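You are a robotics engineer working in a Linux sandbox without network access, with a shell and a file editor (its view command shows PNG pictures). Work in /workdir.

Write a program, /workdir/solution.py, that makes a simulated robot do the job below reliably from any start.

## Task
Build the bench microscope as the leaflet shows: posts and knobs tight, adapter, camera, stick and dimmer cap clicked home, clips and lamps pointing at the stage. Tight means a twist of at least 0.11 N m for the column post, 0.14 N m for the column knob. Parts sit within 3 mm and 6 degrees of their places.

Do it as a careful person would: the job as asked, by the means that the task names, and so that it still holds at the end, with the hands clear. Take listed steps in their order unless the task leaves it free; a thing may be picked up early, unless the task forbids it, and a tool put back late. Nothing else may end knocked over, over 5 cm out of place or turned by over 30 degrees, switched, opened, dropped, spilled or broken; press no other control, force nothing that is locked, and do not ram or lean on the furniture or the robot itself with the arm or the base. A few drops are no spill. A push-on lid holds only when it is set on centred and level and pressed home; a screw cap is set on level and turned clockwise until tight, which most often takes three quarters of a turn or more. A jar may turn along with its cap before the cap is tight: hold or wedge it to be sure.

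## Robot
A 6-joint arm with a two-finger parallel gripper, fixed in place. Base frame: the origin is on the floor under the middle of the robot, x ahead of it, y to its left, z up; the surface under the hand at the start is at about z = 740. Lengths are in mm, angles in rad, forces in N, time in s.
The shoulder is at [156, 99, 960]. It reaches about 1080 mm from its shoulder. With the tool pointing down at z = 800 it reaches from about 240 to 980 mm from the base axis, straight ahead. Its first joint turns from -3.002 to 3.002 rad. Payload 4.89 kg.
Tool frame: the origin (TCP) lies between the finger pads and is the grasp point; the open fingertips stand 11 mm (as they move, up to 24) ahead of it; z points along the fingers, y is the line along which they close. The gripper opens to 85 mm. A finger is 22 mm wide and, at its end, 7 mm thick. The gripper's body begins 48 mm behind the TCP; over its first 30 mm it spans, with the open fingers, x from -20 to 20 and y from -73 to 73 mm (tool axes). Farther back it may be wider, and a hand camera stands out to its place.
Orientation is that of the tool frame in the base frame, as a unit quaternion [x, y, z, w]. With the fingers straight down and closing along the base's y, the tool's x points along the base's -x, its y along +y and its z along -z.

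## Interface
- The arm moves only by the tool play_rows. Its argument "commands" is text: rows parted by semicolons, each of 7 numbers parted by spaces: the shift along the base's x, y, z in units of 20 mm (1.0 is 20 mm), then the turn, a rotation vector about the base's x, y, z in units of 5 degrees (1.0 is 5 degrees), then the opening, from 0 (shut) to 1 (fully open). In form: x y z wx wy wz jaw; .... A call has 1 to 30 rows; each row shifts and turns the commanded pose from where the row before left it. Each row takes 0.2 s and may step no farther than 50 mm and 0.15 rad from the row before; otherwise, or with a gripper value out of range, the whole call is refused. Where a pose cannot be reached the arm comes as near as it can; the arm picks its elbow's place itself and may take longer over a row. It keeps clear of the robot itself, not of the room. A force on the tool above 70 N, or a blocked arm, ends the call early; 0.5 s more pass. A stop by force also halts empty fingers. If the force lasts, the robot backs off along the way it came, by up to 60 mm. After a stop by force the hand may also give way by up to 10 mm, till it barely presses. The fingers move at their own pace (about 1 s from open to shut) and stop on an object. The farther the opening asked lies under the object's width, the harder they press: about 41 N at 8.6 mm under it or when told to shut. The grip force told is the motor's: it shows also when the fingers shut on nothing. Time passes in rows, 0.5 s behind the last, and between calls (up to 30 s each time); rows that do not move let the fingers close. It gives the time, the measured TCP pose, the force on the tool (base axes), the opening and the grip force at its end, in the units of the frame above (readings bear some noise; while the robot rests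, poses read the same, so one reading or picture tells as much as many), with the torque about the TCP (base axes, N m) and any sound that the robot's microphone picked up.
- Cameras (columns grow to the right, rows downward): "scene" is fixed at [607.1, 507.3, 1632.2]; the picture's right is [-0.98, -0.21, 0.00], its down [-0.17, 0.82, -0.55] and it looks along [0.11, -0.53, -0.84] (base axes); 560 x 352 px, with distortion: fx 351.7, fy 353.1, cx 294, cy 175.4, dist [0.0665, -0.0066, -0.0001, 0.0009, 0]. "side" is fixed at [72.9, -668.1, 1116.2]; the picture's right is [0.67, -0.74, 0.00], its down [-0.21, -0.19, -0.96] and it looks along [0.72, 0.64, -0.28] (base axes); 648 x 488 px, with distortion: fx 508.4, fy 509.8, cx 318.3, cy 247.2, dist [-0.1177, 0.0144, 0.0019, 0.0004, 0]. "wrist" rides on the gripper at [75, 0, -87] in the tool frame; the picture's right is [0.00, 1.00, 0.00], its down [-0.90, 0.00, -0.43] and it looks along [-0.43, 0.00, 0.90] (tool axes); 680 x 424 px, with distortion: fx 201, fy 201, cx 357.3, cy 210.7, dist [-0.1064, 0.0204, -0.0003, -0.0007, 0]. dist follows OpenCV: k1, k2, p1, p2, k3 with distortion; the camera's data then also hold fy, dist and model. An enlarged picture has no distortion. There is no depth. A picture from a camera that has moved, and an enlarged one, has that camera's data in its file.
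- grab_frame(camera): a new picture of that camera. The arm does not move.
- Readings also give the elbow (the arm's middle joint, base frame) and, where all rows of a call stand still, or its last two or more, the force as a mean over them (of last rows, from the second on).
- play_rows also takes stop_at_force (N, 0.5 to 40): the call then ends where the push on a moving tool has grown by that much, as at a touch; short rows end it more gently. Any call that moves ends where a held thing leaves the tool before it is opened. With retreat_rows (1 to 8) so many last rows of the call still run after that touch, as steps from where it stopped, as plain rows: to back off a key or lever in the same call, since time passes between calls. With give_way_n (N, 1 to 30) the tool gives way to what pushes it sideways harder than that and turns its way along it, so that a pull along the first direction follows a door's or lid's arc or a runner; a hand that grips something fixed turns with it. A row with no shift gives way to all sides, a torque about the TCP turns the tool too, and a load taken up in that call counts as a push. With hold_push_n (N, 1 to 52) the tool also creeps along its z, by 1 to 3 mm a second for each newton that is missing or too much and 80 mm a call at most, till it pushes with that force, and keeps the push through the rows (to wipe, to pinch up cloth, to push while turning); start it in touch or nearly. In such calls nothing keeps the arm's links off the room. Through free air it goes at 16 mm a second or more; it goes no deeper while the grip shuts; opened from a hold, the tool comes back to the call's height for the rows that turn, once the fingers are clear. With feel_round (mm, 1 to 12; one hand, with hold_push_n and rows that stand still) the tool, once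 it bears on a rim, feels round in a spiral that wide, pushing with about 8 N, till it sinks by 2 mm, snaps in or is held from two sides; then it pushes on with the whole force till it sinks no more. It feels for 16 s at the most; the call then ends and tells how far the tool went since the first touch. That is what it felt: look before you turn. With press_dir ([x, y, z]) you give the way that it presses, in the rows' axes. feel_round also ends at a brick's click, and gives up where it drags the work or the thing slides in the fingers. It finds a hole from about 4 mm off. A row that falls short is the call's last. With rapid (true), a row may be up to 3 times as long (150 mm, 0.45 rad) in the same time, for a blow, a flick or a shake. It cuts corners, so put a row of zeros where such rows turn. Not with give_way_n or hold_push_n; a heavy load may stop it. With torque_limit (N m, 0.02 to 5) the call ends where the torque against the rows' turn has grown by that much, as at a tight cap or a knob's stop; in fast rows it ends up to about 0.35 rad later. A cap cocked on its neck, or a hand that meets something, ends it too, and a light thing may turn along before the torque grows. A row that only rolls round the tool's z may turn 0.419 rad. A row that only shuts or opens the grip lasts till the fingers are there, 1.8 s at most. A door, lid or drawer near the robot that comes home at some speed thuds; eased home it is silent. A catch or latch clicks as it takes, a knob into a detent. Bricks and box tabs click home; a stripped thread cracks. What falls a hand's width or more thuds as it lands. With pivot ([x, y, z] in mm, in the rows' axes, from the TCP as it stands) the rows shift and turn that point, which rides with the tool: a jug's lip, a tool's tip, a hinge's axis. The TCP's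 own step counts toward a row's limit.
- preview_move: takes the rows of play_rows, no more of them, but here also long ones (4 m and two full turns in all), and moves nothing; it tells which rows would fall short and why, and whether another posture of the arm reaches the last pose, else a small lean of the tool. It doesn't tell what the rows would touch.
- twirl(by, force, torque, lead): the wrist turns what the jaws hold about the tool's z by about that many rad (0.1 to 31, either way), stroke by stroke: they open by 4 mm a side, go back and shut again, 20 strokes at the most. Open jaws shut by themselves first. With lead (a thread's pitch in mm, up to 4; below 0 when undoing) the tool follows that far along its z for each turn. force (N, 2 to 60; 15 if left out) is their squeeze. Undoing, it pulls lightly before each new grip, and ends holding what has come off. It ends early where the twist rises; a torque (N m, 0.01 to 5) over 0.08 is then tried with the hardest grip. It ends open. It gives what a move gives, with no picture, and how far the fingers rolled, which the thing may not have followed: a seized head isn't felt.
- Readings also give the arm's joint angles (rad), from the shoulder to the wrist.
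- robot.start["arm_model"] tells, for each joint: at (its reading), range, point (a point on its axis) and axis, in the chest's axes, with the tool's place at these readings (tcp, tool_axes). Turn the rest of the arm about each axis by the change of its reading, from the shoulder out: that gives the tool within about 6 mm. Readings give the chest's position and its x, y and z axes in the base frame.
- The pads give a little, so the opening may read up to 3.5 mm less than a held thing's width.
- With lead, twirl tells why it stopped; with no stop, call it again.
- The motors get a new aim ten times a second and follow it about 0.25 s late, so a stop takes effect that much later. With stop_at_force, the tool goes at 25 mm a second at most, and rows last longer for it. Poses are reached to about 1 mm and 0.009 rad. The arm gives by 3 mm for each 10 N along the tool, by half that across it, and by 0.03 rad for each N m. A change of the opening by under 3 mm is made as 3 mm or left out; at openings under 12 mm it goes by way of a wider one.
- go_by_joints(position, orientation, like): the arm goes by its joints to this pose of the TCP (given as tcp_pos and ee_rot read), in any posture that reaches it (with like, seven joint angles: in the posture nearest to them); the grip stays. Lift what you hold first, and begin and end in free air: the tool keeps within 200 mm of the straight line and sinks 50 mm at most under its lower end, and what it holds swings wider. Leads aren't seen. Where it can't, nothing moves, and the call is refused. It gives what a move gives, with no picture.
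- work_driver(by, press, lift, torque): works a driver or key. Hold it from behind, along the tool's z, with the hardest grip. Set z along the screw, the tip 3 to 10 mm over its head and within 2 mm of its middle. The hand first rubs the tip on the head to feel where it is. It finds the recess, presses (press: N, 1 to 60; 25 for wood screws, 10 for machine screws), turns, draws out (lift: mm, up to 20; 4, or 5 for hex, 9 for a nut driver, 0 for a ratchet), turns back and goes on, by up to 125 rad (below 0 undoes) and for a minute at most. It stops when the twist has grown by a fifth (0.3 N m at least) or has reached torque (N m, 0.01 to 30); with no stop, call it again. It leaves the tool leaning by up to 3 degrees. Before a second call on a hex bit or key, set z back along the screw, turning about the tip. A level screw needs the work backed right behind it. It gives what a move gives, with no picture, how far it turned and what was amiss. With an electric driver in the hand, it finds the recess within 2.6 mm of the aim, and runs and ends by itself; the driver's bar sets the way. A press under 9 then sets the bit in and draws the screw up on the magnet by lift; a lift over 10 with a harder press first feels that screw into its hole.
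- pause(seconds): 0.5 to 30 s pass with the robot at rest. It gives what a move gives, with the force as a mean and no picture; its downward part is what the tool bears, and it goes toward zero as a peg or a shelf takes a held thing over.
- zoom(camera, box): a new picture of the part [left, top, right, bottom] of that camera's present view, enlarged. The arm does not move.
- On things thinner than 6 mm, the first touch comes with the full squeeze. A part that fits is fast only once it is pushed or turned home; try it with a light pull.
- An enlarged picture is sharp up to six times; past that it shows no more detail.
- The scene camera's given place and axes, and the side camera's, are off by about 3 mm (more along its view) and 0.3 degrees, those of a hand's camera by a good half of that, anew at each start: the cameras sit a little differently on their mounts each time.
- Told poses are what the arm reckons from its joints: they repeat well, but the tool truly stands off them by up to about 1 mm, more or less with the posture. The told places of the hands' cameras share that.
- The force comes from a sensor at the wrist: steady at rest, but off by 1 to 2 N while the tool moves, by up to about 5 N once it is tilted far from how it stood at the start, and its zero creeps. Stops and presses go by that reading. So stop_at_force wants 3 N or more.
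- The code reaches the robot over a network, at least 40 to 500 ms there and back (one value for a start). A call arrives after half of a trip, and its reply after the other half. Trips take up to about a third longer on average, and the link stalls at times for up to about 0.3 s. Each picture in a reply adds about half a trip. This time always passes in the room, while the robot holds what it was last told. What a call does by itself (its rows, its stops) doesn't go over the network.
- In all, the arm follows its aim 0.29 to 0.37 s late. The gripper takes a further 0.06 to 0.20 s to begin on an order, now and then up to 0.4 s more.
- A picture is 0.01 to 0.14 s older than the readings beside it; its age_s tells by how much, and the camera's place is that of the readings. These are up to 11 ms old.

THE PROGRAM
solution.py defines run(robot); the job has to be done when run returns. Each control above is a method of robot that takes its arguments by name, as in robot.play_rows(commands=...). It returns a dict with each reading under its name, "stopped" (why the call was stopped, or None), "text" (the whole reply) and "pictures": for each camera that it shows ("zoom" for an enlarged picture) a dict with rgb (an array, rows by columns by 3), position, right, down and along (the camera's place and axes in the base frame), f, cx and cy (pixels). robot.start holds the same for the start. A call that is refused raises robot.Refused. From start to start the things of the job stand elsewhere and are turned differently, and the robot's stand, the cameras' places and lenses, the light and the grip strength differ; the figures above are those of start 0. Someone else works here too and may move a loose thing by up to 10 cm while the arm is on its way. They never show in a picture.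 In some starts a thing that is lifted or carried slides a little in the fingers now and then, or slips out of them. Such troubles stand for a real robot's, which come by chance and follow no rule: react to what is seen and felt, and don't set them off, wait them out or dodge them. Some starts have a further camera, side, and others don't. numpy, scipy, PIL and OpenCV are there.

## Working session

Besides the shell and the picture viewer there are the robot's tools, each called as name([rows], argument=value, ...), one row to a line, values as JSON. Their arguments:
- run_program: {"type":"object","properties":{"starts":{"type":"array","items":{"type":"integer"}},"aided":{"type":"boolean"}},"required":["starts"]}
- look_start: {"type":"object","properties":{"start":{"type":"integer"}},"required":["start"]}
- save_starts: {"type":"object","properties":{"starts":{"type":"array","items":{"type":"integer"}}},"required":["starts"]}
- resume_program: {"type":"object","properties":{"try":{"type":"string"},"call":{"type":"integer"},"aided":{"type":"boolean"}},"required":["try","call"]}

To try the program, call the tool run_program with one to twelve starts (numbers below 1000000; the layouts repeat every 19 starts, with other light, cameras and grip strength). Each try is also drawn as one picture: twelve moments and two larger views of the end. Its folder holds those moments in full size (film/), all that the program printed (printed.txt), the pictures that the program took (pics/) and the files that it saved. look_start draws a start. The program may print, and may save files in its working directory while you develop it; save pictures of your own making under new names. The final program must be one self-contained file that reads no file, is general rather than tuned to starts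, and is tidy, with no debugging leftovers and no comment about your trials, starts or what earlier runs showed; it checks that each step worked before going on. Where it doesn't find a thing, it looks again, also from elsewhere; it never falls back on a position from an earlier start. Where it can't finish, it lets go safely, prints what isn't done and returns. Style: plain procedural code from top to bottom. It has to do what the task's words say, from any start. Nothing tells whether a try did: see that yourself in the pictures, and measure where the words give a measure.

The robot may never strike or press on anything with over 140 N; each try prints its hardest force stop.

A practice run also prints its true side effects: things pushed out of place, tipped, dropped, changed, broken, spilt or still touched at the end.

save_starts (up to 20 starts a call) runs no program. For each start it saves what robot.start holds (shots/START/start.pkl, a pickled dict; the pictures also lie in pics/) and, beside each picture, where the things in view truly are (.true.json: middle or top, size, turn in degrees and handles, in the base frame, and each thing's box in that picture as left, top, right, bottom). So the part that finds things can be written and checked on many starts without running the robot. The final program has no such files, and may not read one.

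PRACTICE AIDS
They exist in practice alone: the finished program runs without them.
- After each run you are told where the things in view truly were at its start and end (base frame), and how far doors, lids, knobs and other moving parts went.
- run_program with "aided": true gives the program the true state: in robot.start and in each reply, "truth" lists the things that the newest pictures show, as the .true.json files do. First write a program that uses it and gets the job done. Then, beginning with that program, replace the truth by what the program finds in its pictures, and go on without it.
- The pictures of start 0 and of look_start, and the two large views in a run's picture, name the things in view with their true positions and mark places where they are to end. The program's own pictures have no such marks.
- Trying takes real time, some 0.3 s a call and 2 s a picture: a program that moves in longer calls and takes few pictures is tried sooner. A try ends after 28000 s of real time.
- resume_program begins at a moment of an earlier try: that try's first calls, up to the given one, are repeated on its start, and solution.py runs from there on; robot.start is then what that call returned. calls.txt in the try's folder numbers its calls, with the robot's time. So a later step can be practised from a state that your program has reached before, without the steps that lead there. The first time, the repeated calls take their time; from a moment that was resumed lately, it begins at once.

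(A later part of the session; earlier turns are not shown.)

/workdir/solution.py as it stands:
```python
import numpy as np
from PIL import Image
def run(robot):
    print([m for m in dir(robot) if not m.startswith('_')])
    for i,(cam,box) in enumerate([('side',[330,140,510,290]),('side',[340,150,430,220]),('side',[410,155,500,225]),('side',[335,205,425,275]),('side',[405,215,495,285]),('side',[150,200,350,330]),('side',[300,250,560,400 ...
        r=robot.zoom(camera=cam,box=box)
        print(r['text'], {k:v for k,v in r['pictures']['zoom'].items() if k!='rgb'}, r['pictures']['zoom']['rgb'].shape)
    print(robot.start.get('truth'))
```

View /workdir/runs/002_start0/pics/001_zoom.png

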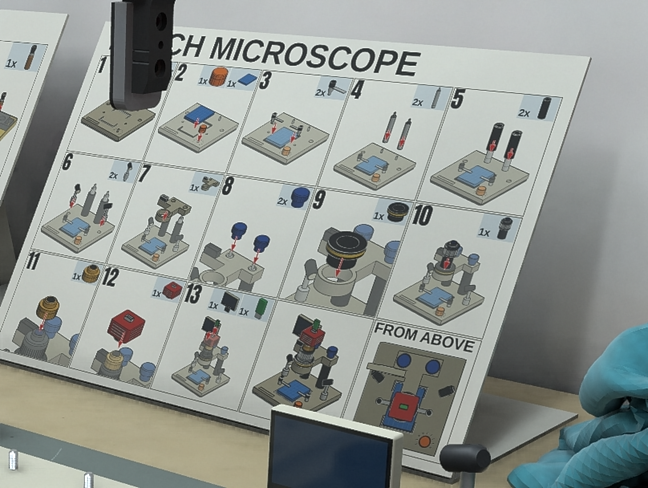

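View /workdir/runs/002_start0/pics/006_zoom.png

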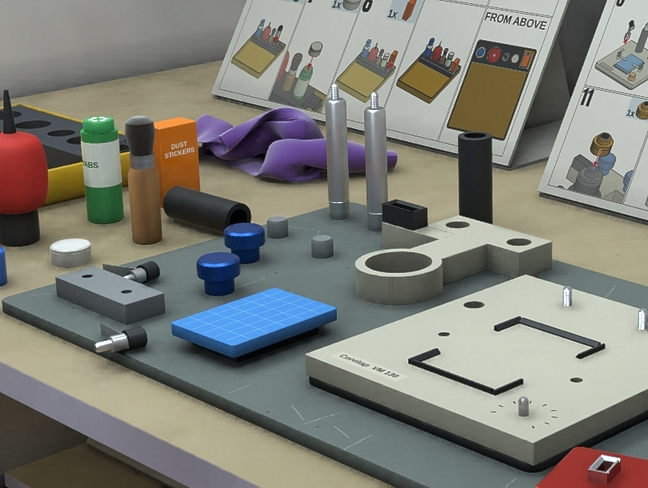

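View /workdir/runs/002_start0/pics/007_zoom.png

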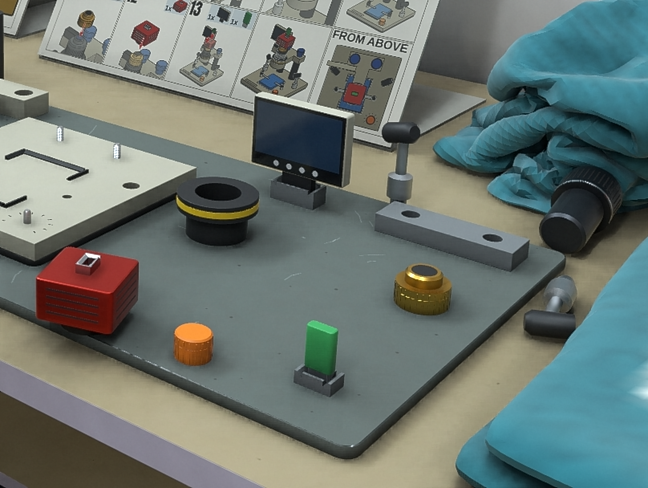

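View /workdir/runs/002_start0/film.png

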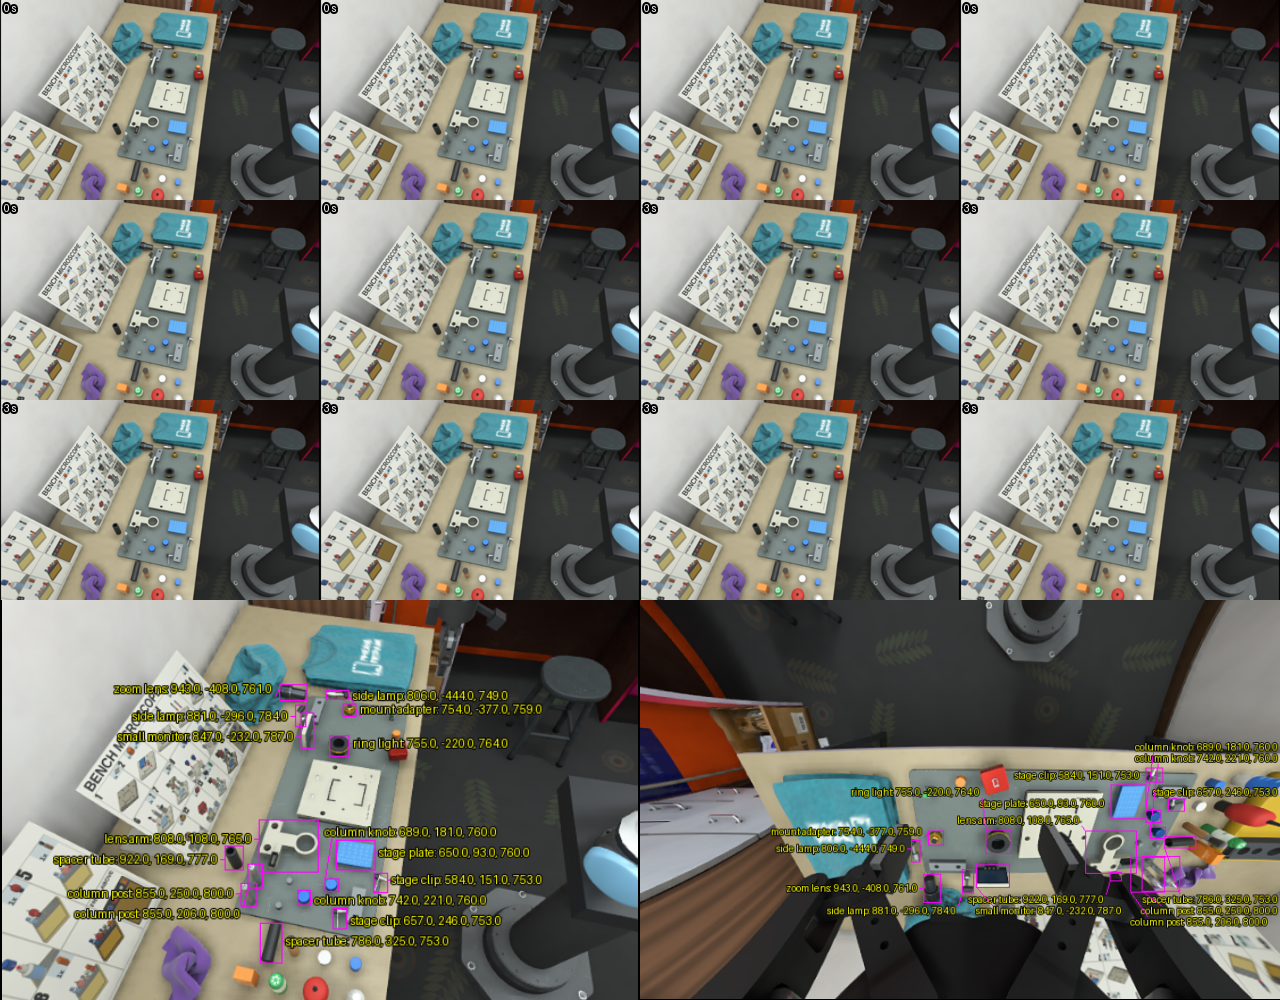

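```bash
cd /workdir; python3 -c "
import json, collections
D=collections.defaultdict(list)
for i in range(19):
    seen=set()
    for c in ['scene','wrist','side']:
        t=json.load(open(f'shots/{i}/pics/000_{c}.true.json'))
        for th in t['things']:
            k=(th['name'],tuple(th['centre']))
            if k in seen: continue
            seen.add(k); D[th['name']].append((i,th))
for n,l in D.items():
    print(n, l[0][1]['size'], len(l), set(k for _,th in l for k in th))
    print('   '+' | '.join('%d: %d,%d,%d y%d t%d'%(i,*th['centre'],th['yaw'],th['tilt']) for i,th in l))
"
```

```text
stage plate [60.0, 84.0, 8.0] 19 {'box', 'foot_top_z', 'centre', 'size', 'name', 'tilt', 'yaw'}
   0: 650,93,760 y-88 t0 | 1: 550,93,760 y-88 t0 | 2: 650,193,760 y-88 t0 | 3: 550,193,760 y-88 t0 | 4: 550,143,760 y-88 t0 | 5: 600,193,760 y-88 t0 | 6: 700,93,760 y-88 t0 | 7: 550,193,760 y-88 t0 | 8: 600,93,760 y-88 t0 | 9: 550,143,760 y-88 t0 | 10: 650,93,760 y-88 t0 | 11: 550,143,760 y-88 t0 | 12: 600,43,760 y-88 t0 | 13: 500,93,760 y-88 t0 | 14: 700,93,760 y-88 t0 | 15: 650,193,760 y-88 t0 | 16: 550,93,760 y-88 t0 | 17: 500,43,760 y-88 t0 | 18: 600,43,760 y-88 t0
stage clip [42.0, 13.0, 31.0] 38 {'box', 'foot_top_z', 'centre', 'size', 'name', 'tilt', 'yaw'}
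   0: 657,246,753 y101 t90 | 0: 584,151,753 y80 t90 | 1: 487,243,755 y-41 t111 | 1: 545,146,753 y107 t90 | 2: 574,311,749 y-143 t81 | 2: 552,191,748 y-136 t28 | 3: 489,365,751 y-73 t16 | 3: 481,302,752 y161 t90 | 4: 562,310,753 y127 t90 | 4: 483,273,754 y71 t120 | 5: 596,373,751 y-58 t16 | 5: 535,270,753 y78 t90 | 6: 721,280,752 y-90 t90 | 6: 731,195,753 y-131 t90 | 7: 607,341,753 y-153 t90 | 7: 495,305,753 y67 t90 | 8: 536,242,756 y-34 t107 | 8: 586,180,761 y56 t10 | 9: 489,309,751 y-47 t16 | 9: 551,279,753 y120 t90 | 10: 648,259,753 y128 t90 | 10: 554,186,748 y118 t28 | 11: 539,343,747 y28 t101 | 11: 537,212,753 y168 t90 | 12: 590,188,767 y0 t0 | 12: 570,108,753 y143 t90 | 13: 509,283,755 y-62 t180 | 13: 401,251,748 y122 t28 | 14: 629,220,752 y153 t90 | 14: 713,203,753 y-86 t90 | 15: 580,329,753 y101 t90 | 15: 587,176,753 y-103 t90 | 16: 503,265,751 y-93 t16 | 16: 483,210,759 y-32 t99 | 17: 490,188,767 y0 t0 | 17: 507,145,753 y-88 t90 | 18: 575,232,751 y-65 t83 | 18: 534,171,753 y163 t90
spacer tube [26.0, 26.0, 74.0] 38 {'box', 'foot_top_z', 'centre', 'size', 'name', 'tilt', 'yaw'}
   0: 786,325,753 y3 t90 | 0: 922,169,777 y171 t0 | 1: 809,24,777 y4 t0 | 1: 466,143,777 y-127 t0 | 2: 648,426,753 y1 t90 | 2: 664,266,785 y-177 t0 | 3: 686,323,785 y24 t0 | 3: 483,81,785 y132 t0 | 4: 667,341,777 y-89 t0 | 4: 489,67,785 y129 t0 | 5: 872,382,777 y36 t0 | 5: 860,184,777 y-25 t0 | 6: 959,278,777 y25 t0 | 6: 640,236,785 y-180 t0 | 7: 699,435,753 y-178 t90 | 7: 707,297,785 y-6 t0 | 8: 860,281,777 y179 t0 | 8: 734,329,753 y-1 t90 | 9: 825,98,777 y21 t0 | 9: 707,279,785 y139 t0 | 10: 746,229,785 y77 t0 | 10: 863,-1,785 y118 t0 | 11: 482,268,785 y78 t0 | 11: 824,80,777 y31 t0 | 12: 528,239,777 y-77 t0 | 12: 875,112,777 y-144 t0 | 13: 733,-11,785 y-133 t0 | 13: 768,119,777 y-166 t0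 | 14: 843,248,785 y-90 t0 | 14: 971,196,777 y17 t0 | 15: 681,437,753 y172 t90 | 15: 815,344,785 y-158 t0 | 16: 833,-56,753 y-81 t90 | 16: 809,162,777 y-4 t0 | 17: 755,13,777 y168 t0 | 17: 471,283,753 y-2 t90 | 18: 873,111,777 y-21 t0 | 18: 820,-44,785 y168 t0
lens arm [122.0, 132.0, 34.0] 19 {'box', 'foot_top_z', 'centre', 'size', 'name', 'tilt', 'yaw'}
   0: 808,108,765 y-90 t0 | 1: 708,108,765 y-90 t0 | 2: 808,208,765 y-90 t0 | 3: 708,208,765 y-90 t0 | 4: 708,158,765 y-90 t0 | 5: 758,208,765 y-90 t0 | 6: 858,108,765 y-90 t0 | 7: 708,208,765 y-90 t0 | 8: 758,108,765 y-90 t0 | 9: 708,158,765 y-90 t0 | 10: 808,108,765 y-90 t0 | 11: 708,158,765 y-90 t0 | 12: 758,58,765 y-90 t0 | 13: 658,108,765 y-90 t0 | 14: 840,93,765 y89 t0 | 15: 808,208,765 y-90 t0 | 16: 708,108,765 y-90 t0 | 17: 658,58,765 y-90 t0 | 18: 758,58,765 y-90 t0
ring light [58.0, 58.0, 32.0] 19 {'box', 'foot_top_z', 'centre', 'size', 'name', 'tilt', 'yaw'}
   0: 755,-220,764 y-90 t0 | 1: 683,-230,764 y93 t0 | 2: 755,-120,764 y-90 t0 | 3: 655,-120,764 y-90 t0 | 4: 786,-45,764 y91 t0 | 5: 858,-163,760 y83 t13 | 6: 957,-171,760 y180 t13 | 7: 806,5,761 y9 t13 | 8: 824,-91,764 y-91 t0 | 9: 770,-85,764 y142 t0 | 10: 744,-221,764 y-91 t0 | 11: 655,-170,764 y-90 t0 | 12: 820,-162,764 y-138 t0 | 13: 412,-317,760 y-132 t13 | 14: 805,-220,764 y-90 t0 | 15: 923,-226,756 y4 t0 | 16: 690,-224,764 y-174 t0 | 17: 758,-139,760 y140 t13 | 18: 516,-184,761 y-159 t14
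zoom lens [42.0, 42.0, 84.0] 19 {'box', 'foot_top_z', 'centre', 'size', 'name', 'tilt', 'yaw'}
   0: 943,-408,761 y-96 t83 | 1: 564,-218,790 y-19 t0 | 2: 692,-196,790 y64 t0 | 3: 819,-129,782 y-78 t0 | 4: 639,-196,790 y129 t0 | 5: 745,-223,790 y-173 t0 | 6: 797,-241,790 y109 t0 | 7: 655,-204,790 y-90 t0 | 8: 683,-380,790 y117 t0 | 9: 593,-328,790 y124 t0 | 10: 738,-294,790 y34 t0 | 11: 655,-254,790 y-90 t0 | 12: 705,-305,790 y41 t0 | 13: 708,-113,790 y-157 t0 | 14: 742,-292,790 y127 t0 | 15: 951,-28,761 y-89 t90 | 16: 700,-308,790 y-112 t0 | 17: 581,-288,790 y-29 t0 | 18: 730,-379,790 y-40 t0
small monitor [80.0, 12.0, 78.0] 19 {'box', 'foot_top_z', 'centre', 'size', 'name', 'tilt', 'yaw'}
   0: 847,-232,787 y-90 t0 | 1: 747,-232,787 y-90 t0 | 2: 847,-132,787 y-90 t0 | 3: 747,-132,787 y-90 t0 | 4: 747,-182,787 y-90 t0 | 5: 797,-132,787 y-90 t0 | 6: 897,-232,787 y-90 t0 | 7: 747,-132,787 y-90 t0 | 8: 797,-232,787 y-90 t0 | 9: 747,-182,787 y-90 t0 | 10: 847,-232,787 y-90 t0 | 11: 747,-182,787 y-90 t0 | 12: 797,-282,787 y-90 t0 | 13: 697,-232,787 y-90 t0 | 14: 897,-232,787 y-90 t0 | 15: 847,-132,787 y-90 t0 | 16: 747,-232,787 y-90 t0 | 17: 697,-282,787 y-90 t0 | 18: 797,-282,787 y-90 t0
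side lamp [31.0, 18.0, 72.0] 38 {'box', 'foot_top_z', 'centre', 'size', 'name', 'tilt', 'yaw'}
   0: 881,-296,784 y65 t0 | 0: 806,-444,749 y-81 t92 | 1: 645,-304,784 y87 t0 | 1: 681,-340,784 y101 t0 | 2: 928,-137,776 y109 t0 | 2: 882,-243,784 y-99 t0 | 3: 712,-211,784 y-77 t0 | 3: 796,-250,776 y-157 t0 | 4: 802,-206,776 y-68 t0 | 4: 785,-349,784 y-47 t0 | 5: 798,-222,786 y-180 t0 | 5: 798,-282,786 y180 t0 | 6: 936,-244,784 y159 t0 | 6: 953,-367,776 y-7 t0 | 7: 748,-222,786 y-180 t0 | 7: 702,-256,784 y121 t0 | 8: 750,-304,784 y-103 t0 | 8: 745,-348,784 y-170 t0 | 9: 789,-207,784 y6 t0 | 9: 810,-298,776 y57 t0 | 10: 921,-254,776 y83 t0 | 10: 894,-437,755 y-130 t97 | 11: 782,-239,784 y89 t0 | 11: 717,-355,784 y75 t0 | 12: 849,-372,776 y-107 t0 | 12: 761,-430,784 y-160 t0 | 13: 648,-305,784 y154 t0 | 13: 738,-368,784 y-1 t0 | 14: 811,-300,784 y21 t0 | 14: 848,-363,784 y108 t0 | 15: 750,-179,784 y-92 t0 | 15: 777,-260,784 y83 t0 | 16: 830,-355,776 y-58 t0 | 16: 747,-382,786 y180 t0 | 17: 749,-397,776 y18 t0 | 17: 637,-448,784 y131 t0 | 18: 840,-369,784 y40 t0 | 18: 753,-448,784 y152 t0
column post [16.0, 16.0, 105.0] 38 {'box', 'foot_top_z', 'centre', 'size', 'name', 'tilt', 'yaw'}
   0: 855,250,800 y180 t0 | 0: 855,206,800 y180 t0 | 1: 755,250,800 y180 t0 | 1: 755,206,800 y180 t0 | 2: 855,350,800 y180 t0 | 2: 855,306,800 y180 t0 | 3: 755,350,800 y-180 t0 | 3: 755,306,800 y-180 t0 | 4: 755,300,800 y180 t0 | 4: 755,256,800 y180 t0 | 5: 805,350,800 y-180 t0 | 5: 805,306,800 y-180 t0 | 6: 905,250,800 y180 t0 | 6: 905,206,800 y180 t0 | 7: 755,350,800 y-180 t0 | 7: 755,306,800 y-180 t0 | 8: 805,250,800 y180 t0 | 8: 805,206,800 y180 t0 | 9: 755,300,800 y180 t0 | 9: 755,256,800 y180 t0 | 10: 855,250,800 y180 t0 | 10: 855,206,800 y180 t0 | 11: 755,300,800 y180 t0 | 11: 755,256,800 y180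 t0 | 12: 805,200,800 y180 t0 | 12: 805,156,800 y180 t0 | 13: 705,250,800 y180 t0 | 13: 705,206,800 y180 t0 | 14: 905,250,800 y180 t0 | 14: 905,206,800 y180 t0 | 15: 855,350,800 y180 t0 | 15: 855,306,800 y180 t0 | 16: 755,250,800 y180 t0 | 16: 755,206,800 y180 t0 | 17: 705,200,800 y-180 t0 | 17: 705,156,800 y-180 t0 | 18: 805,200,800 y-180 t0 | 18: 805,156,800 y-180 t0
column knob [28.0, 28.0, 24.0] 38 {'box', 'foot_top_z', 'centre', 'size', 'name', 'tilt', 'yaw'}
   0: 742,221,760 y-92 t0 | 0: 689,181,760 y120 t0 | 1: 602,259,760 y131 t0 | 1: 601,170,760 y-61 t0 | 2: 720,346,760 y180 t0 | 2: 720,286,760 y180 t0 | 3: 619,373,760 y48 t0 | 3: 620,286,760 y-180 t0 | 4: 620,296,760 y180 t0 | 4: 704,267,760 y-75 t0 | 5: 724,314,760 y0 t0 | 5: 624,277,760 y-8 t0 | 6: 857,288,752 y-171 t0 | 6: 770,186,760 y180 t0 | 7: 652,393,753 y-175 t72 | 7: 620,286,760 y-180 t0 | 8: 629,233,760 y-100 t0 | 8: 670,186,760 y180 t0 | 9: 613,350,753 y26 t72 | 9: 620,236,760 y180 t0 | 10: 729,277,760 y81 t0 | 10: 694,229,760 y94 t0 | 11: 626,316,760 y-120 t0 | 11: 597,248,760 y20 t0 | 12: 687,213,760 y46 t0 | 12: 642,146,760 y-69 t0 | 13: 543,328,752 y160 t180 | 13: 513,198,760 y65 t0 | 14: 770,246,760 y180 t0 | 14: 770,186,760 y180 t0 | 15: 720,346,760 y180 t0 | 15: 662,272,760 y178 t0 | 16: 688,209,760 y119 t0 | 16: 620,186,760 y180 t0 | 17: 659,270,752 y147 t180 | 17: 557,162,760 y-26 t0 | 18: 643,204,760 y98 t0 | 18: 721,168,760 y144 t0
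mount adapter [34.0, 34.0, 22.0] 19 {'box', 'foot_top_z', 'centre', 'size', 'name', 'tilt', 'yaw'}
   0: 754,-377,759 y180 t0 | 1: 591,-353,759 y79 t0 | 2: 755,-277,759 y180 t0 | 3: 655,-277,759 y-180 t0 | 4: 646,-311,759 y-34 t0 | 5: 631,-257,759 y86 t0 | 6: 748,-349,759 y-19 t0 | 7: 626,-293,759 y-61 t0 | 8: 618,-397,759 y-98 t0 | 9: 689,-324,759 y43 t0 | 10: 748,-367,759 y-178 t0 | 11: 594,-323,759 y-131 t0 | 12: 650,-423,759 y-17 t0 | 13: 525,-383,759 y73 t0 | 14: 730,-396,759 y53 t0 | 15: 725,-276,759 y9 t0 | 16: 695,-372,759 y-176 t0 | 17: 579,-417,759 y-86 t0 | 18: 656,-431,759 y-144 t0
```

View /tmp/m1.png

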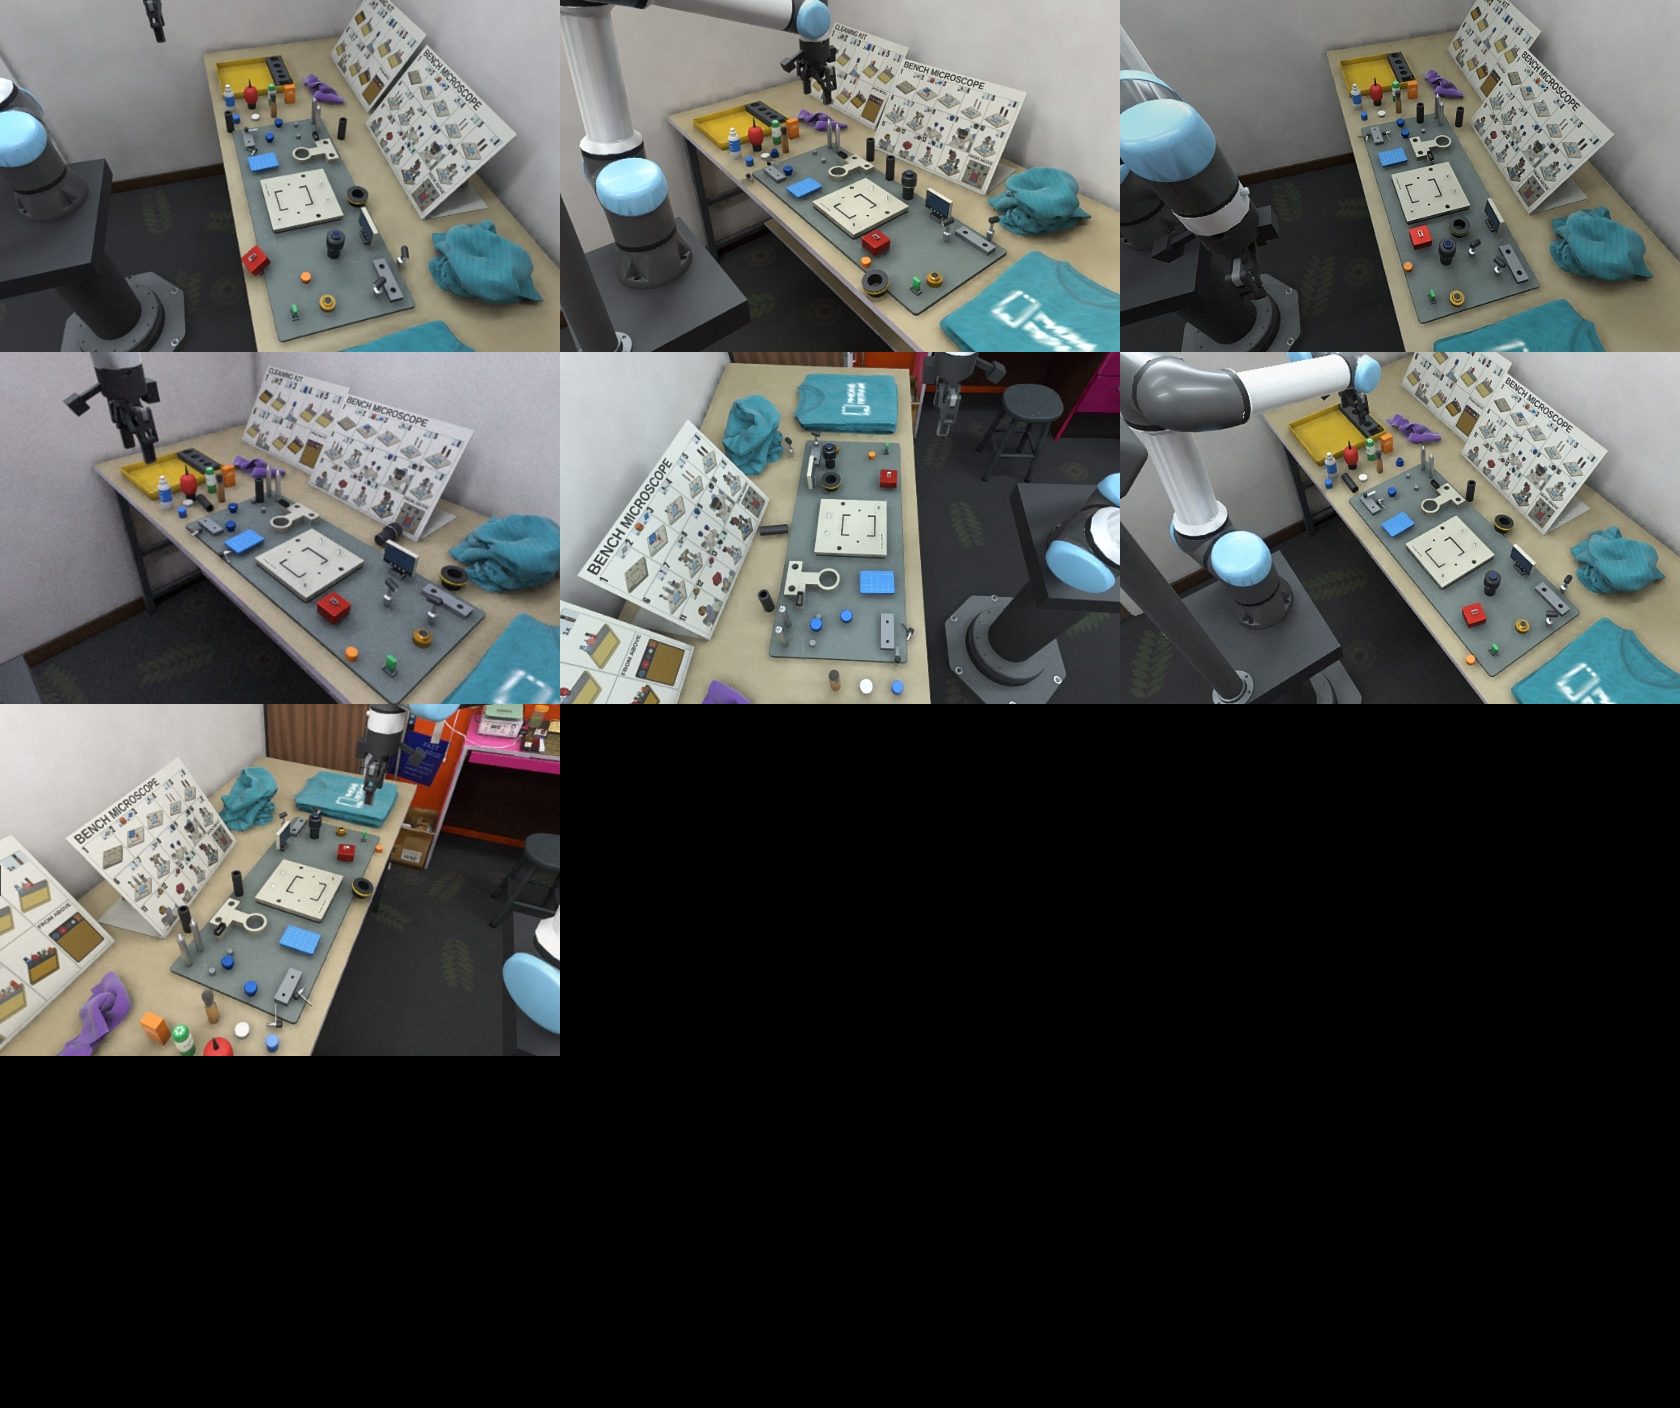

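```bash
mkdir -p /workdir/dev; cd /workdir/dev; cat > x0.py <<'EOF'
import numpy as np, cv2, math, time, pickle, os
from scipy.spatial.transform import Rotation as Rot
S={}
def A(*a): return np.array(a,float)
def rz(d): return Rot.from_euler('z',d,degrees=True).as_matrix()
def ry(d): return Rot.from_euler('y',d,degrees=True).as_matrix()
def rx(d): return Rot.from_euler('x',d,degrees=True).as_matrix()
DOWN=np.diag([-1.,1,-1])
def note(r):
    if 'tcp_pos' in r:
        S['p']=np.array(r['tcp_pos']); S['R']=Rot.from_quat(r['ee_rot']).as_matrix(); S['r']=r
    return r
def brief(r):
    return {k:v for k,v in r.items() if k not in('pictures','text','truth','chest position','chest axes','elbow')}
def move(p,R=None,jaw=None,step=40,ang=0.13,**kw):
    robot=S['robot']
    if jaw is not None: S['jaw']=jaw
    if R is None: R=S['R']
    d=np.array(p,float)-S['p']; w=Rot.from_matrix(R@S['R'].T).as_rotvec()
    n=max(1,int(math.ceil(max(np.linalg.norm(d)/step,np.linalg.norm(w)/ang))))
    row=' '.join('%.4f'%v for v in [*(d/n/20),*(np.degrees(w)/n/5),S['jaw']/85])
    while n>0:
        k=min(n,30); n-=k
        r=note(robot.play_rows(commands='; '.join([row]*k),**kw))
        if r['stopped']: break
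    return r
CAM=A(75,0,-87); CA=A(-0.43,0,0.9029)
def view(target,dist,yaw=0,pitch=0):
    R=rz(yaw)@ry(-pitch)@DOWN
    p=np.array(target)-dist*(R@CA)-R@CAM
    return p,R
def zoomat(cam,P,times):
    pic=S['pics'][cam]
def setup(robot):
    S['robot']=robot; note(robot.start); S['jaw']=85
EOF
cat x0.py > ../solution.py; cat >> ../solution.py <<'EOF'
def run(robot):
    setup(robot)
    print(os.getcwd(), os.listdir('.'), os.path.exists('/workdir/dev'), os.cpu_count())
    p,R=view(A(1080,-50,870),420,0,25)
    print(p)
    t=time.time()
    r=move(p,R); print(r['text']); print(list(r['pictures']), time.time()-t)
    r=robot.grab_frame(camera='wrist'); print(r['text'], time.time()-t)
    for box in [[240,130,480,280]]+[[250+i*75,140+j*45,250+i*75+100,140+j*45+62] for j in range(3) for i in range(3)]:
        r=robot.zoom(camera='wrist',box=box)
    print(r['text'], time.time()-t)
EOF
```

```text
(no output)
```

run_program(starts=[0])

```text
start 0: the program ran to its end; ended at 8 s after 12 calls; force stops 0; side effects: none; picture: runs/003_start0/film.png
truly, at the start (base frame, mm): stage plate middle [650.0, 93.0, 760.0], turned -88.0 degrees; stage clip middle [657.0, 246.0, 753.0], turned 101.0 degrees; spacer tube middle [786.0, 325.0, 753.0], turned 3.0 degrees; stage clip middle [584.0, 151.0, 753.0], turned 80.0 degrees; spacer tube middle [922.0, 169.0, 777.0], turned 171.0 degrees; lens arm middle [808.0, 108.0, 765.0], turned -90.0 degrees; ring light middle [755.0, -220.0, 764.0], turned -90.0 degrees; zoom lens middle [943.0, -408.0, 761.0], turned -96.0 degrees; small monitor middle [847.0, -232.0, 787.0], turned -90.0 degrees; side lamp middle [881.0, -296.0, 784.0], turned 65.0 degrees; side lamp middle [806.0, -444.0, 749.0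], turned -81.0 degrees; column post middle [855.0, 250.0, 800.0], turned 180.0 degrees; column post middle [855.0, 206.0, 800.0], turned 180.0 degrees; column knob middle [742.0, 221.0, 760.0], turned -92.0 degrees; column knob middle [689.0, 181.0, 760.0], turned 120.0 degrees; mount adapter middle [754.0, -377.0, 759.0], turned 180.0 degrees
truly, at the end (base frame, mm): stage plate middle [650.0, 93.0, 760.0], turned -88.0 degrees; stage clip middle [657.0, 246.0, 753.0], turned 101.0 degrees; spacer tube middle [786.0, 325.0, 753.0], turned 3.0 degrees; stage clip middle [584.0, 151.0, 753.0], turned 80.0 degrees; spacer tube middle [922.0, 169.0, 777.0], turned 171.0 degrees; lens arm middle [808.0, 108.0, 765.0], turned -90.0 degrees; ring light middle [755.0, -220.0, 764.0], turned -90.0 degrees; zoom lens middle [943.0, -408.0, 761.0], turned -96.0 degrees; small monitor middle [847.0, -232.0, 787.0], turned -90.0 degrees; side lamp middle [881.0, -296.0, 784.0], turned 65.0 degrees; side lamp middle [806.0, -444.0, 749.0], turned -81.0 degrees; column post middle [855.0, 250.0, 800.0], turned 180.0 degrees; column post middle [855.0, 206.0, 800.0], turned 180.0 degrees; column knob middle [742.0, 221.0, 760.0], turned -92.0 degrees; column knob middle [689.0, 181.0, 760.0], turned 120.0 degrees; mount adapter middle [754.0, -377.0, 759.0], turned 180.0 degrees
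/workdir/runs/003_start0 ['.link', 'solution.py', 'printed.txt', 'pics'] True 2
[ 860.79723448  -50.         1090.21096047]
t: 2.8
tcp_pos: [861.0, -49.6, 1090.4]
ee_rot: [0.001, 0.977, 0.001, 0.215]
ft_force: [0.6, -0.1, -0.4]
wrist_torque: [0.03, 0.04, 0.01]
gripper_width: 85.2
gripper_force: 0.0
joint angles: [-0.264, 0.515, 0.0, 1.211, 2.149, 1.459, -0.239]
elbow: [263.9, -48.0, 1330.0]
joints allow a turn about the tool's z of: [3.142, -2.793]
chest position: [0.2, 0.0, 959.9]
chest axes: [[1.0, 0.0001, -0.0001], [-0.0001, 1.0, -0.0001], [0.0001, 0.0001, 1.0]]
[] 1.7952332496643066
taken 2.5465800762176514
6.13 times; it has an f, cx and cy of its own 8.553109884262085
```

View /workdir/runs/003_start0/pics/001_wrist.png

```text
The path /workdir/runs/003_start0/pics/001_wrist.png does not exist. Please provide a valid path.
```

```bash
cd /workdir; ls runs/003_start0/pics; cat > dev/mont.py <<'EOF'
import sys, cv2, numpy as np
def mont(files,out,cols=3,scale=1.0,label=True):
    ims=[cv2.imread(f) if isinstance(f,str) else f for f in files]
    h=max(i.shape[0] for i in ims); w=max(i.shape[1] for i in ims)
    o=[]
    for f,i in zip(files,ims):
        c=np.zeros((h,w,3),np.uint8); c[:i.shape[0],:i.shape[1]]=i
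        if scale!=1: c=cv2.resize(c,None,fx=scale,fy=scale,interpolation=cv2.INTER_AREA)
        if label and isinstance(f,str): cv2.putText(c,f.split('/')[-1][:-4],(3,14),0,0.5,(0,255,255),1)
        o.append(c)
    while len(o)%cols: o.append(np.zeros_like(o[0]))
    cv2.imwrite(out,np.vstack([np.hstack(o[k:k+cols]) for k in range(0,len(o),cols)]))
if __name__=='__main__':
    mont(sys.argv[4:],sys.argv[1],int(sys.argv[2]),float(sys.argv[3]))
EOF
python3 dev/mont.py /tmp/a.png 3 1 runs/003_start0/pics/0{03,04,05,06,07,08,09,10,11}_zoom.png
```

```text
000_scene.json
000_scene.png
000_side.json
000_side.png
000_wrist.json
000_wrist.png
002_wrist.json
002_wrist.png
003_zoom.json
003_zoom.png
004_zoom.json
004_zoom.png
005_zoom.json
005_zoom.png
006_zoom.json
006_zoom.png
007_zoom.json
007_zoom.png
009_zoom.json
009_zoom.png
010_zoom.json
010_zoom.png
011_zoom.json
011_zoom.png
012_zoom.json
012_zoom.png
013_zoom.json
013_zoom.png[ WARN:0@0.047] global loadsave.cpp:275 findDecoder imread_('runs/003_start0/pics/008_zoom.png'): can't open/read file: check file path/integrity
Traceback (most recent call last):
  File "/workdir/dev/mont.py", line 14, in <module>
    mont(sys.argv[4:],sys.argv[1],int(sys.argv[2]),float(sys.argv[3]))
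    ~~~~^^^^^^^^^^^^^^^^^^^^^^^^^^^^^^^^^^^^^^^^^^^^^^^^^^^^^^^^^^^^^^
  File "/workdir/dev/mont.py", line 4, in mont
    h=max(i.shape[0] for i in ims); w=max(i.shape[1] for i in ims)
  File "/workdir/dev/mont.py", line 4, in <genexpr>
    h=max(i.shape[0] for i in ims); w=max(i.shape[1] for i in ims)
          ^^^^^^^
AttributeError: 'NoneType' object has no attribute 'shape'
```

View /tmp/a.png

```text
The path /tmp/a.png does not exist. Please provide a valid path.
```

```bash
cd /workdir; python3 dev/mont.py /tmp/a.png 3 1 runs/003_start0/pics/0{04,05,06,07,09,10,11,12,13}_zoom.png; cat runs/003_start0/calls.txt
```

```text
1 2.8 s play_rows
2 3.0 s grab_frame
3 3.5 s zoom
4 3.9 s zoom
5 4.3 s zoom
6 4.7 s zoom
7 5.1 s zoom
8 5.6 s zoom
9 6.0 s zoom
10 6.4 s zoom
11 6.9 s zoom
12 7.3 s zoom
```

View /tmp/a.png

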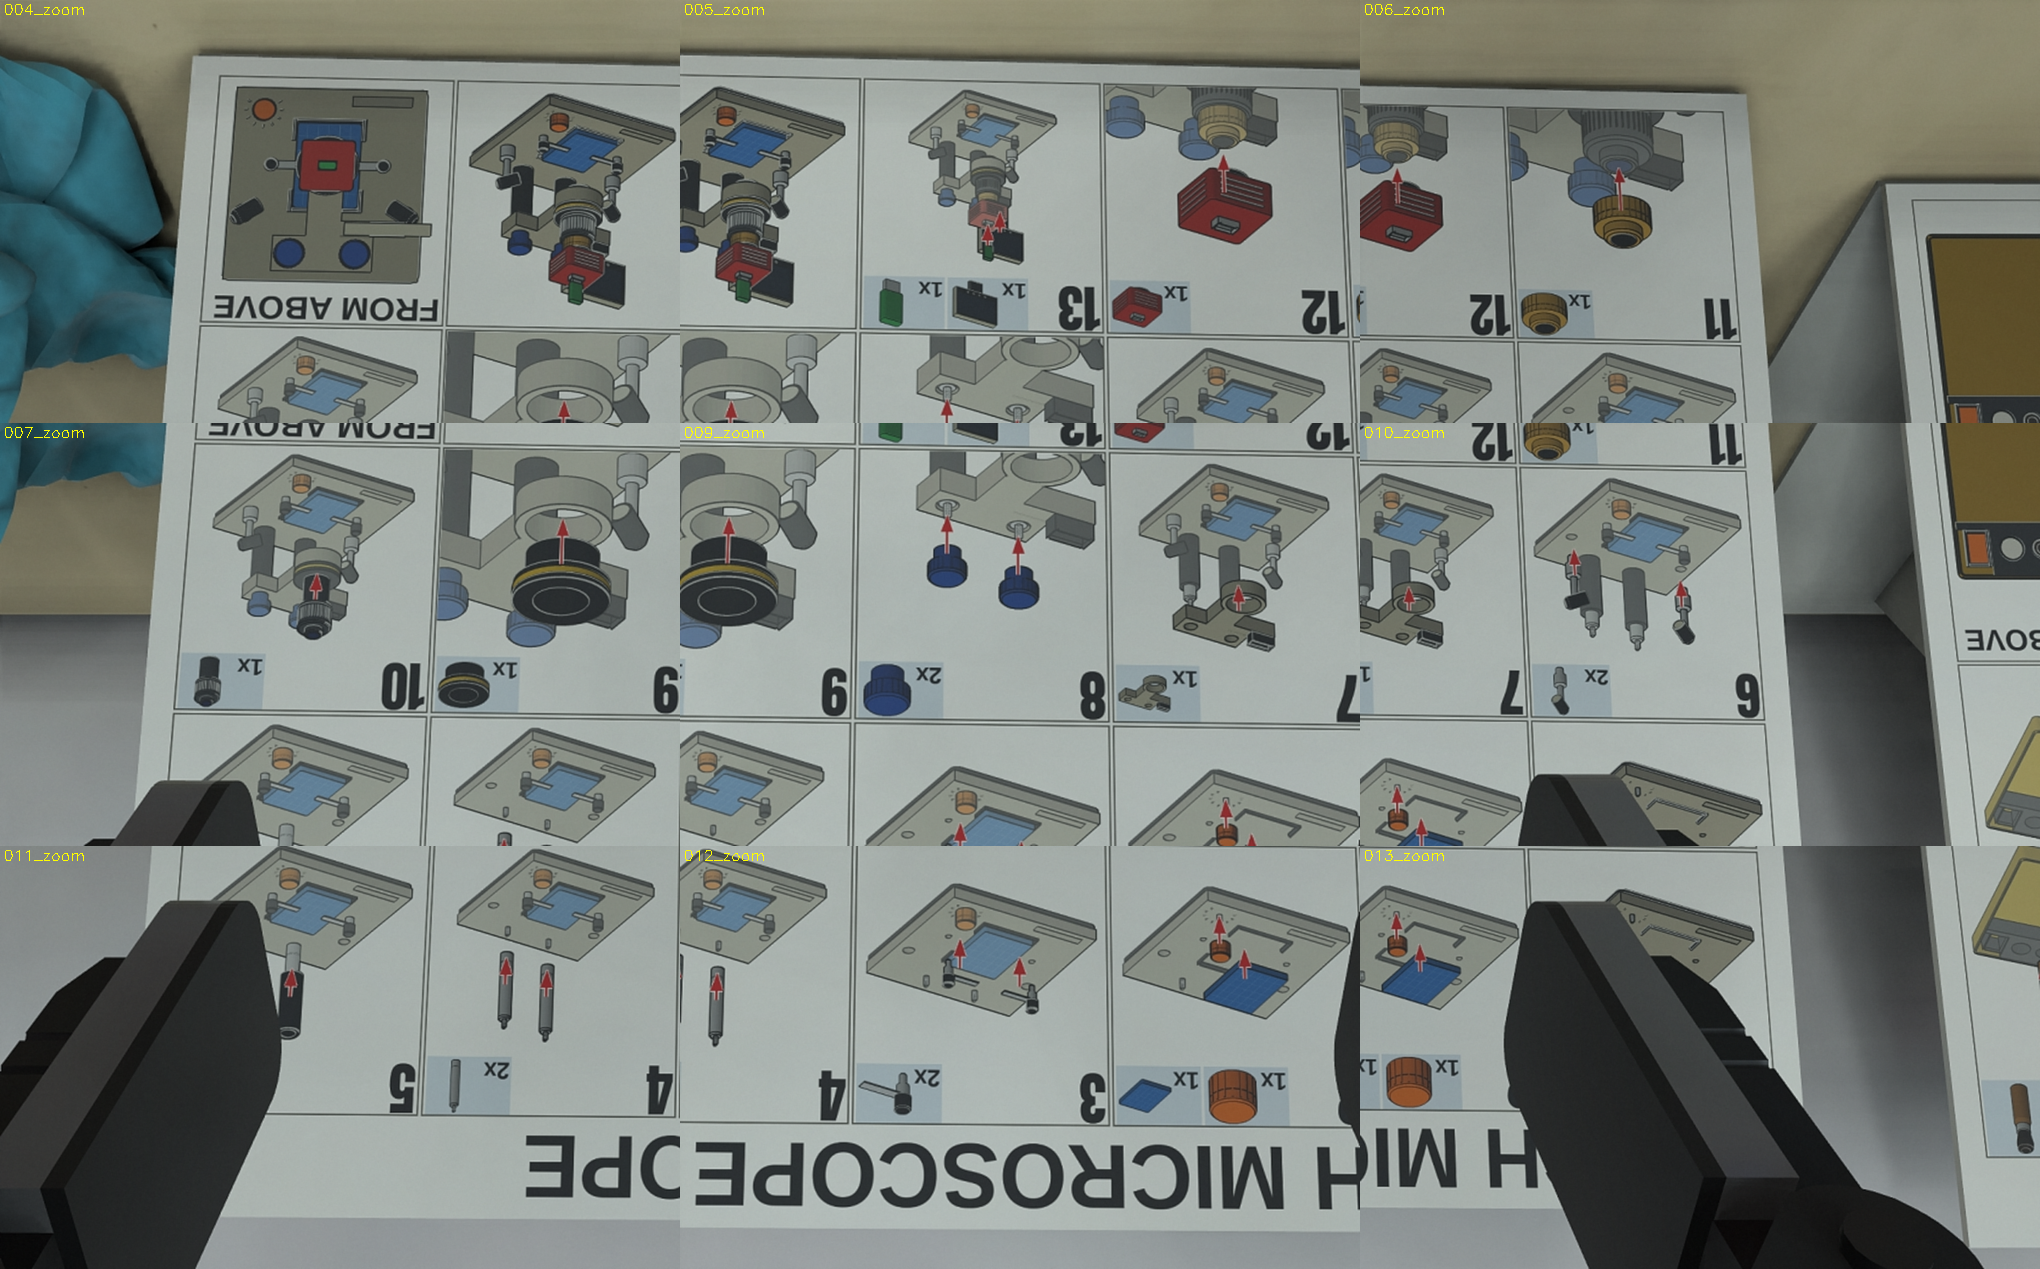

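View /workdir/runs/003_start0/pics/002_wrist.png

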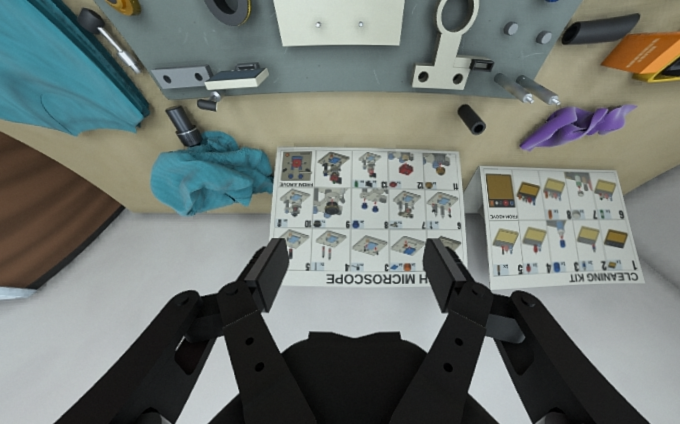

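```bash
cd /workdir/dev; cat >> x0.py <<'EOF'
def camnow():
    R=S['R']; w=S['robot'].start['pictures']['wrist']
    c=dict(w); c['position']=S['p']+R@CAM; c['right']=R@A(0,1,0); c['along']=R@CA; c['down']=np.cross(c['along'],c['right'])
    return c
def proj(c,P):
    P=np.atleast_2d(P)-c['position']
    z=P@c['along']; x=P@c['right']/z; y=P@c['down']/z
    if 'dist' in c:
        k1,k2,p1,p2,k3=c['dist']; r2=x*x+y*y; g=1+k1*r2+k2*r2*r2+k3*r2**3
        x,y=x*g+2*p1*x*y+p2*(r2+2*x*x), y*g+p1*(r2+2*y*y)+2*p2*x*y
    return np.stack([c['f']*x+c['cx'],c.get('fy',c['f'])*y+c['cy']],1)
def hit(c,uv,z):
    K=np.array([[c['f'],0,c['cx']],[0,c.get('fy',c['f']),c['cy']],[0,0,1]])
    n=cv2.undistortPoints(np.array(uv,float).reshape(-1,1,2),K,np.array(c.get('dist',[0]*5),float))[:,0]
    d=n[:,:1]*c['right']+n[:,1:]*c['down']+c['along']
    return c['position']+d*((z-c['position'][2])/d[:,2:])
def snap(P,times,name=None):
    u,v=proj(camnow(),P)[0]; w,h=340/times,212/times
    r=S['robot'].zoom(camera='wrist',box=[int(u-w),int(v-h),int(u+w),int(v+h)])
    pic=r['pictures']['zoom']; pic['tcp']=S['p'].copy(); pic['R']=S['R'].copy(); pic['target']=np.array(P)
    if name:
        os.makedirs('my',exist_ok=True)
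        pickle.dump(pic,open('my/%s.pkl'%name,'wb')); cv2.imwrite('my/%s.png'%name,pic['rgb'][:,:,::-1])
    return pic
EOF
cat x0.py > ../solution.py; cat >> ../solution.py <<'EOF'
def run(robot):
    setup(robot)
    w=robot.start['pictures']['wrist']
    T={'cam':hit(w,[377,191],765)[0],'cap':hit(w,[340,192],757)[0],'stick':hit(w,[302,208],765)[0]}
    print(T)
    T.update(adapter=A(754,-377,759),lampL=A(806,-444,749),lens=A(943,-408,761),lamp=A(881,-296,784),lamphold=A(848,-352,755),monitor=A(847,-232,787),ring=A(755,-220,764),
      base=A(720,-65,765),shaft=A(660,-120,770),stud=A(795,-65,770),plate=A(650,93,760),clipA=A(584,151,753),cliphold=A(615,215,755),clipB=A(657,246,753),knob=A(742,221,760),tubeL=A(786,325,753),post=A(855,228,800),arm=A(808,108,765),tube=A(922,169,777))
    for k,(yaw,pitch,dist) in enumerate([(0,-25,300),(0,37,320),(80,37,320)]):
        names=list(T)
        if k%2: names=names[::-1]
        for n in names:
            p,R=view(T[n],dist,yaw,pitch)
            r=move(p,R)
            if r['stopped']: print(n,r['text'])
            snap(T[n],{'base':2,'arm':3,'post':4,'monitor':5}.get(n,6),'%s_%d'%(n,k))
EOF
```

```text
(no output)
```

run_program(starts=[0])

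```text
start 0: the program ran to its end; ended at 139 s after 132 calls; force stops 0; side effects: none; picture: runs/004_start0/film.png
truly, at the start (base frame, mm): stage plate middle [650.0, 93.0, 760.0], turned -88.0 degrees; stage clip middle [657.0, 246.0, 753.0], turned 101.0 degrees; spacer tube middle [786.0, 325.0, 753.0], turned 3.0 degrees; stage clip middle [584.0, 151.0, 753.0], turned 80.0 degrees; spacer tube middle [922.0, 169.0, 777.0], turned 171.0 degrees; lens arm middle [808.0, 108.0, 765.0], turned -90.0 degrees; ring light middle [755.0, -220.0, 764.0], turned -90.0 degrees; zoom lens middle [943.0, -408.0, 761.0], turned -96.0 degrees; small monitor middle [847.0, -232.0, 787.0], turned -90.0 degrees; side lamp middle [881.0, -296.0, 784.0], turned 65.0 degrees; side lamp middle [806.0, -444.0, 749.0], turned -81.0 degrees; column post middle [855.0, 250.0, 800.0], turned 180.0 degrees; column post middle [855.0, 206.0, 800.0], turned 180.0 degrees; column knob middle [742.0, 221.0, 760.0], turned -92.0 degrees; column knob middle [689.0, 181.0, 760.0], turned 120.0 degrees; mount adapter middle [754.0, -377.0, 759.0], turned 180.0 degrees
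truly, at the end (base frame, mm): stage plate middle [650.0, 93.0, 760.0], turned -88.0 degrees; stage clip middle [657.0, 246.0, 753.0], turned 101.0 degrees; spacer tube middle [786.0, 325.0, 753.0], turned 3.0 degrees; stage clip middle [584.0, 151.0, 753.0], turned 80.0 degrees; spacer tube middle [922.0, 169.0, 777.0], turned 171.0 degrees; lens arm middle [808.0, 108.0, 765.0], turned -90.0 degrees; ring light middle [755.0, -220.0, 764.0], turned -90.0 degrees; zoom lens middle [943.0, -408.0, 761.0], turned -96.0 degrees; small monitor middle [847.0, -232.0, 787.0], turned -90.0 degrees; side lamp middle [881.0, -296.0, 784.0], turned 65.0 degrees; side lamp middle [806.0, -444.0, 749.0], turned -81.0 degrees; column post middle [855.0, 250.0, 800.0], turned 180.0 degrees; column post middle [855.0, 206.0, 800.0], turned 180.0 degrees; column knob middle [742.0, 221.0, 760.0], turned -92.0 degrees; column knob middle [689.0, 181.0, 760.0], turned 120.0 degrees; mount adapter middle [754.0, -377.0, 759.0], turned 180.0 degrees
{'cam': array([ 593.69957649, -235.84380918,  765.        ]), 'cap': array([ 598.51901669, -309.63866435,  757.        ]), 'stick': array([ 630.10821732, -388.90251318,  765.        ])}
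```

```bash
cd /workdir; M=runs/004_start0/my; python3 dev/mont.py /tmp/a.png 3 1 $M/{base,shaft,stud}_{0,1,2}.png;  python3 dev/mont.py /tmp/b.png 3 1 $M/{clipA,clipB,cliphold}_{0,1,2}.png
```

```text
(no output)
```

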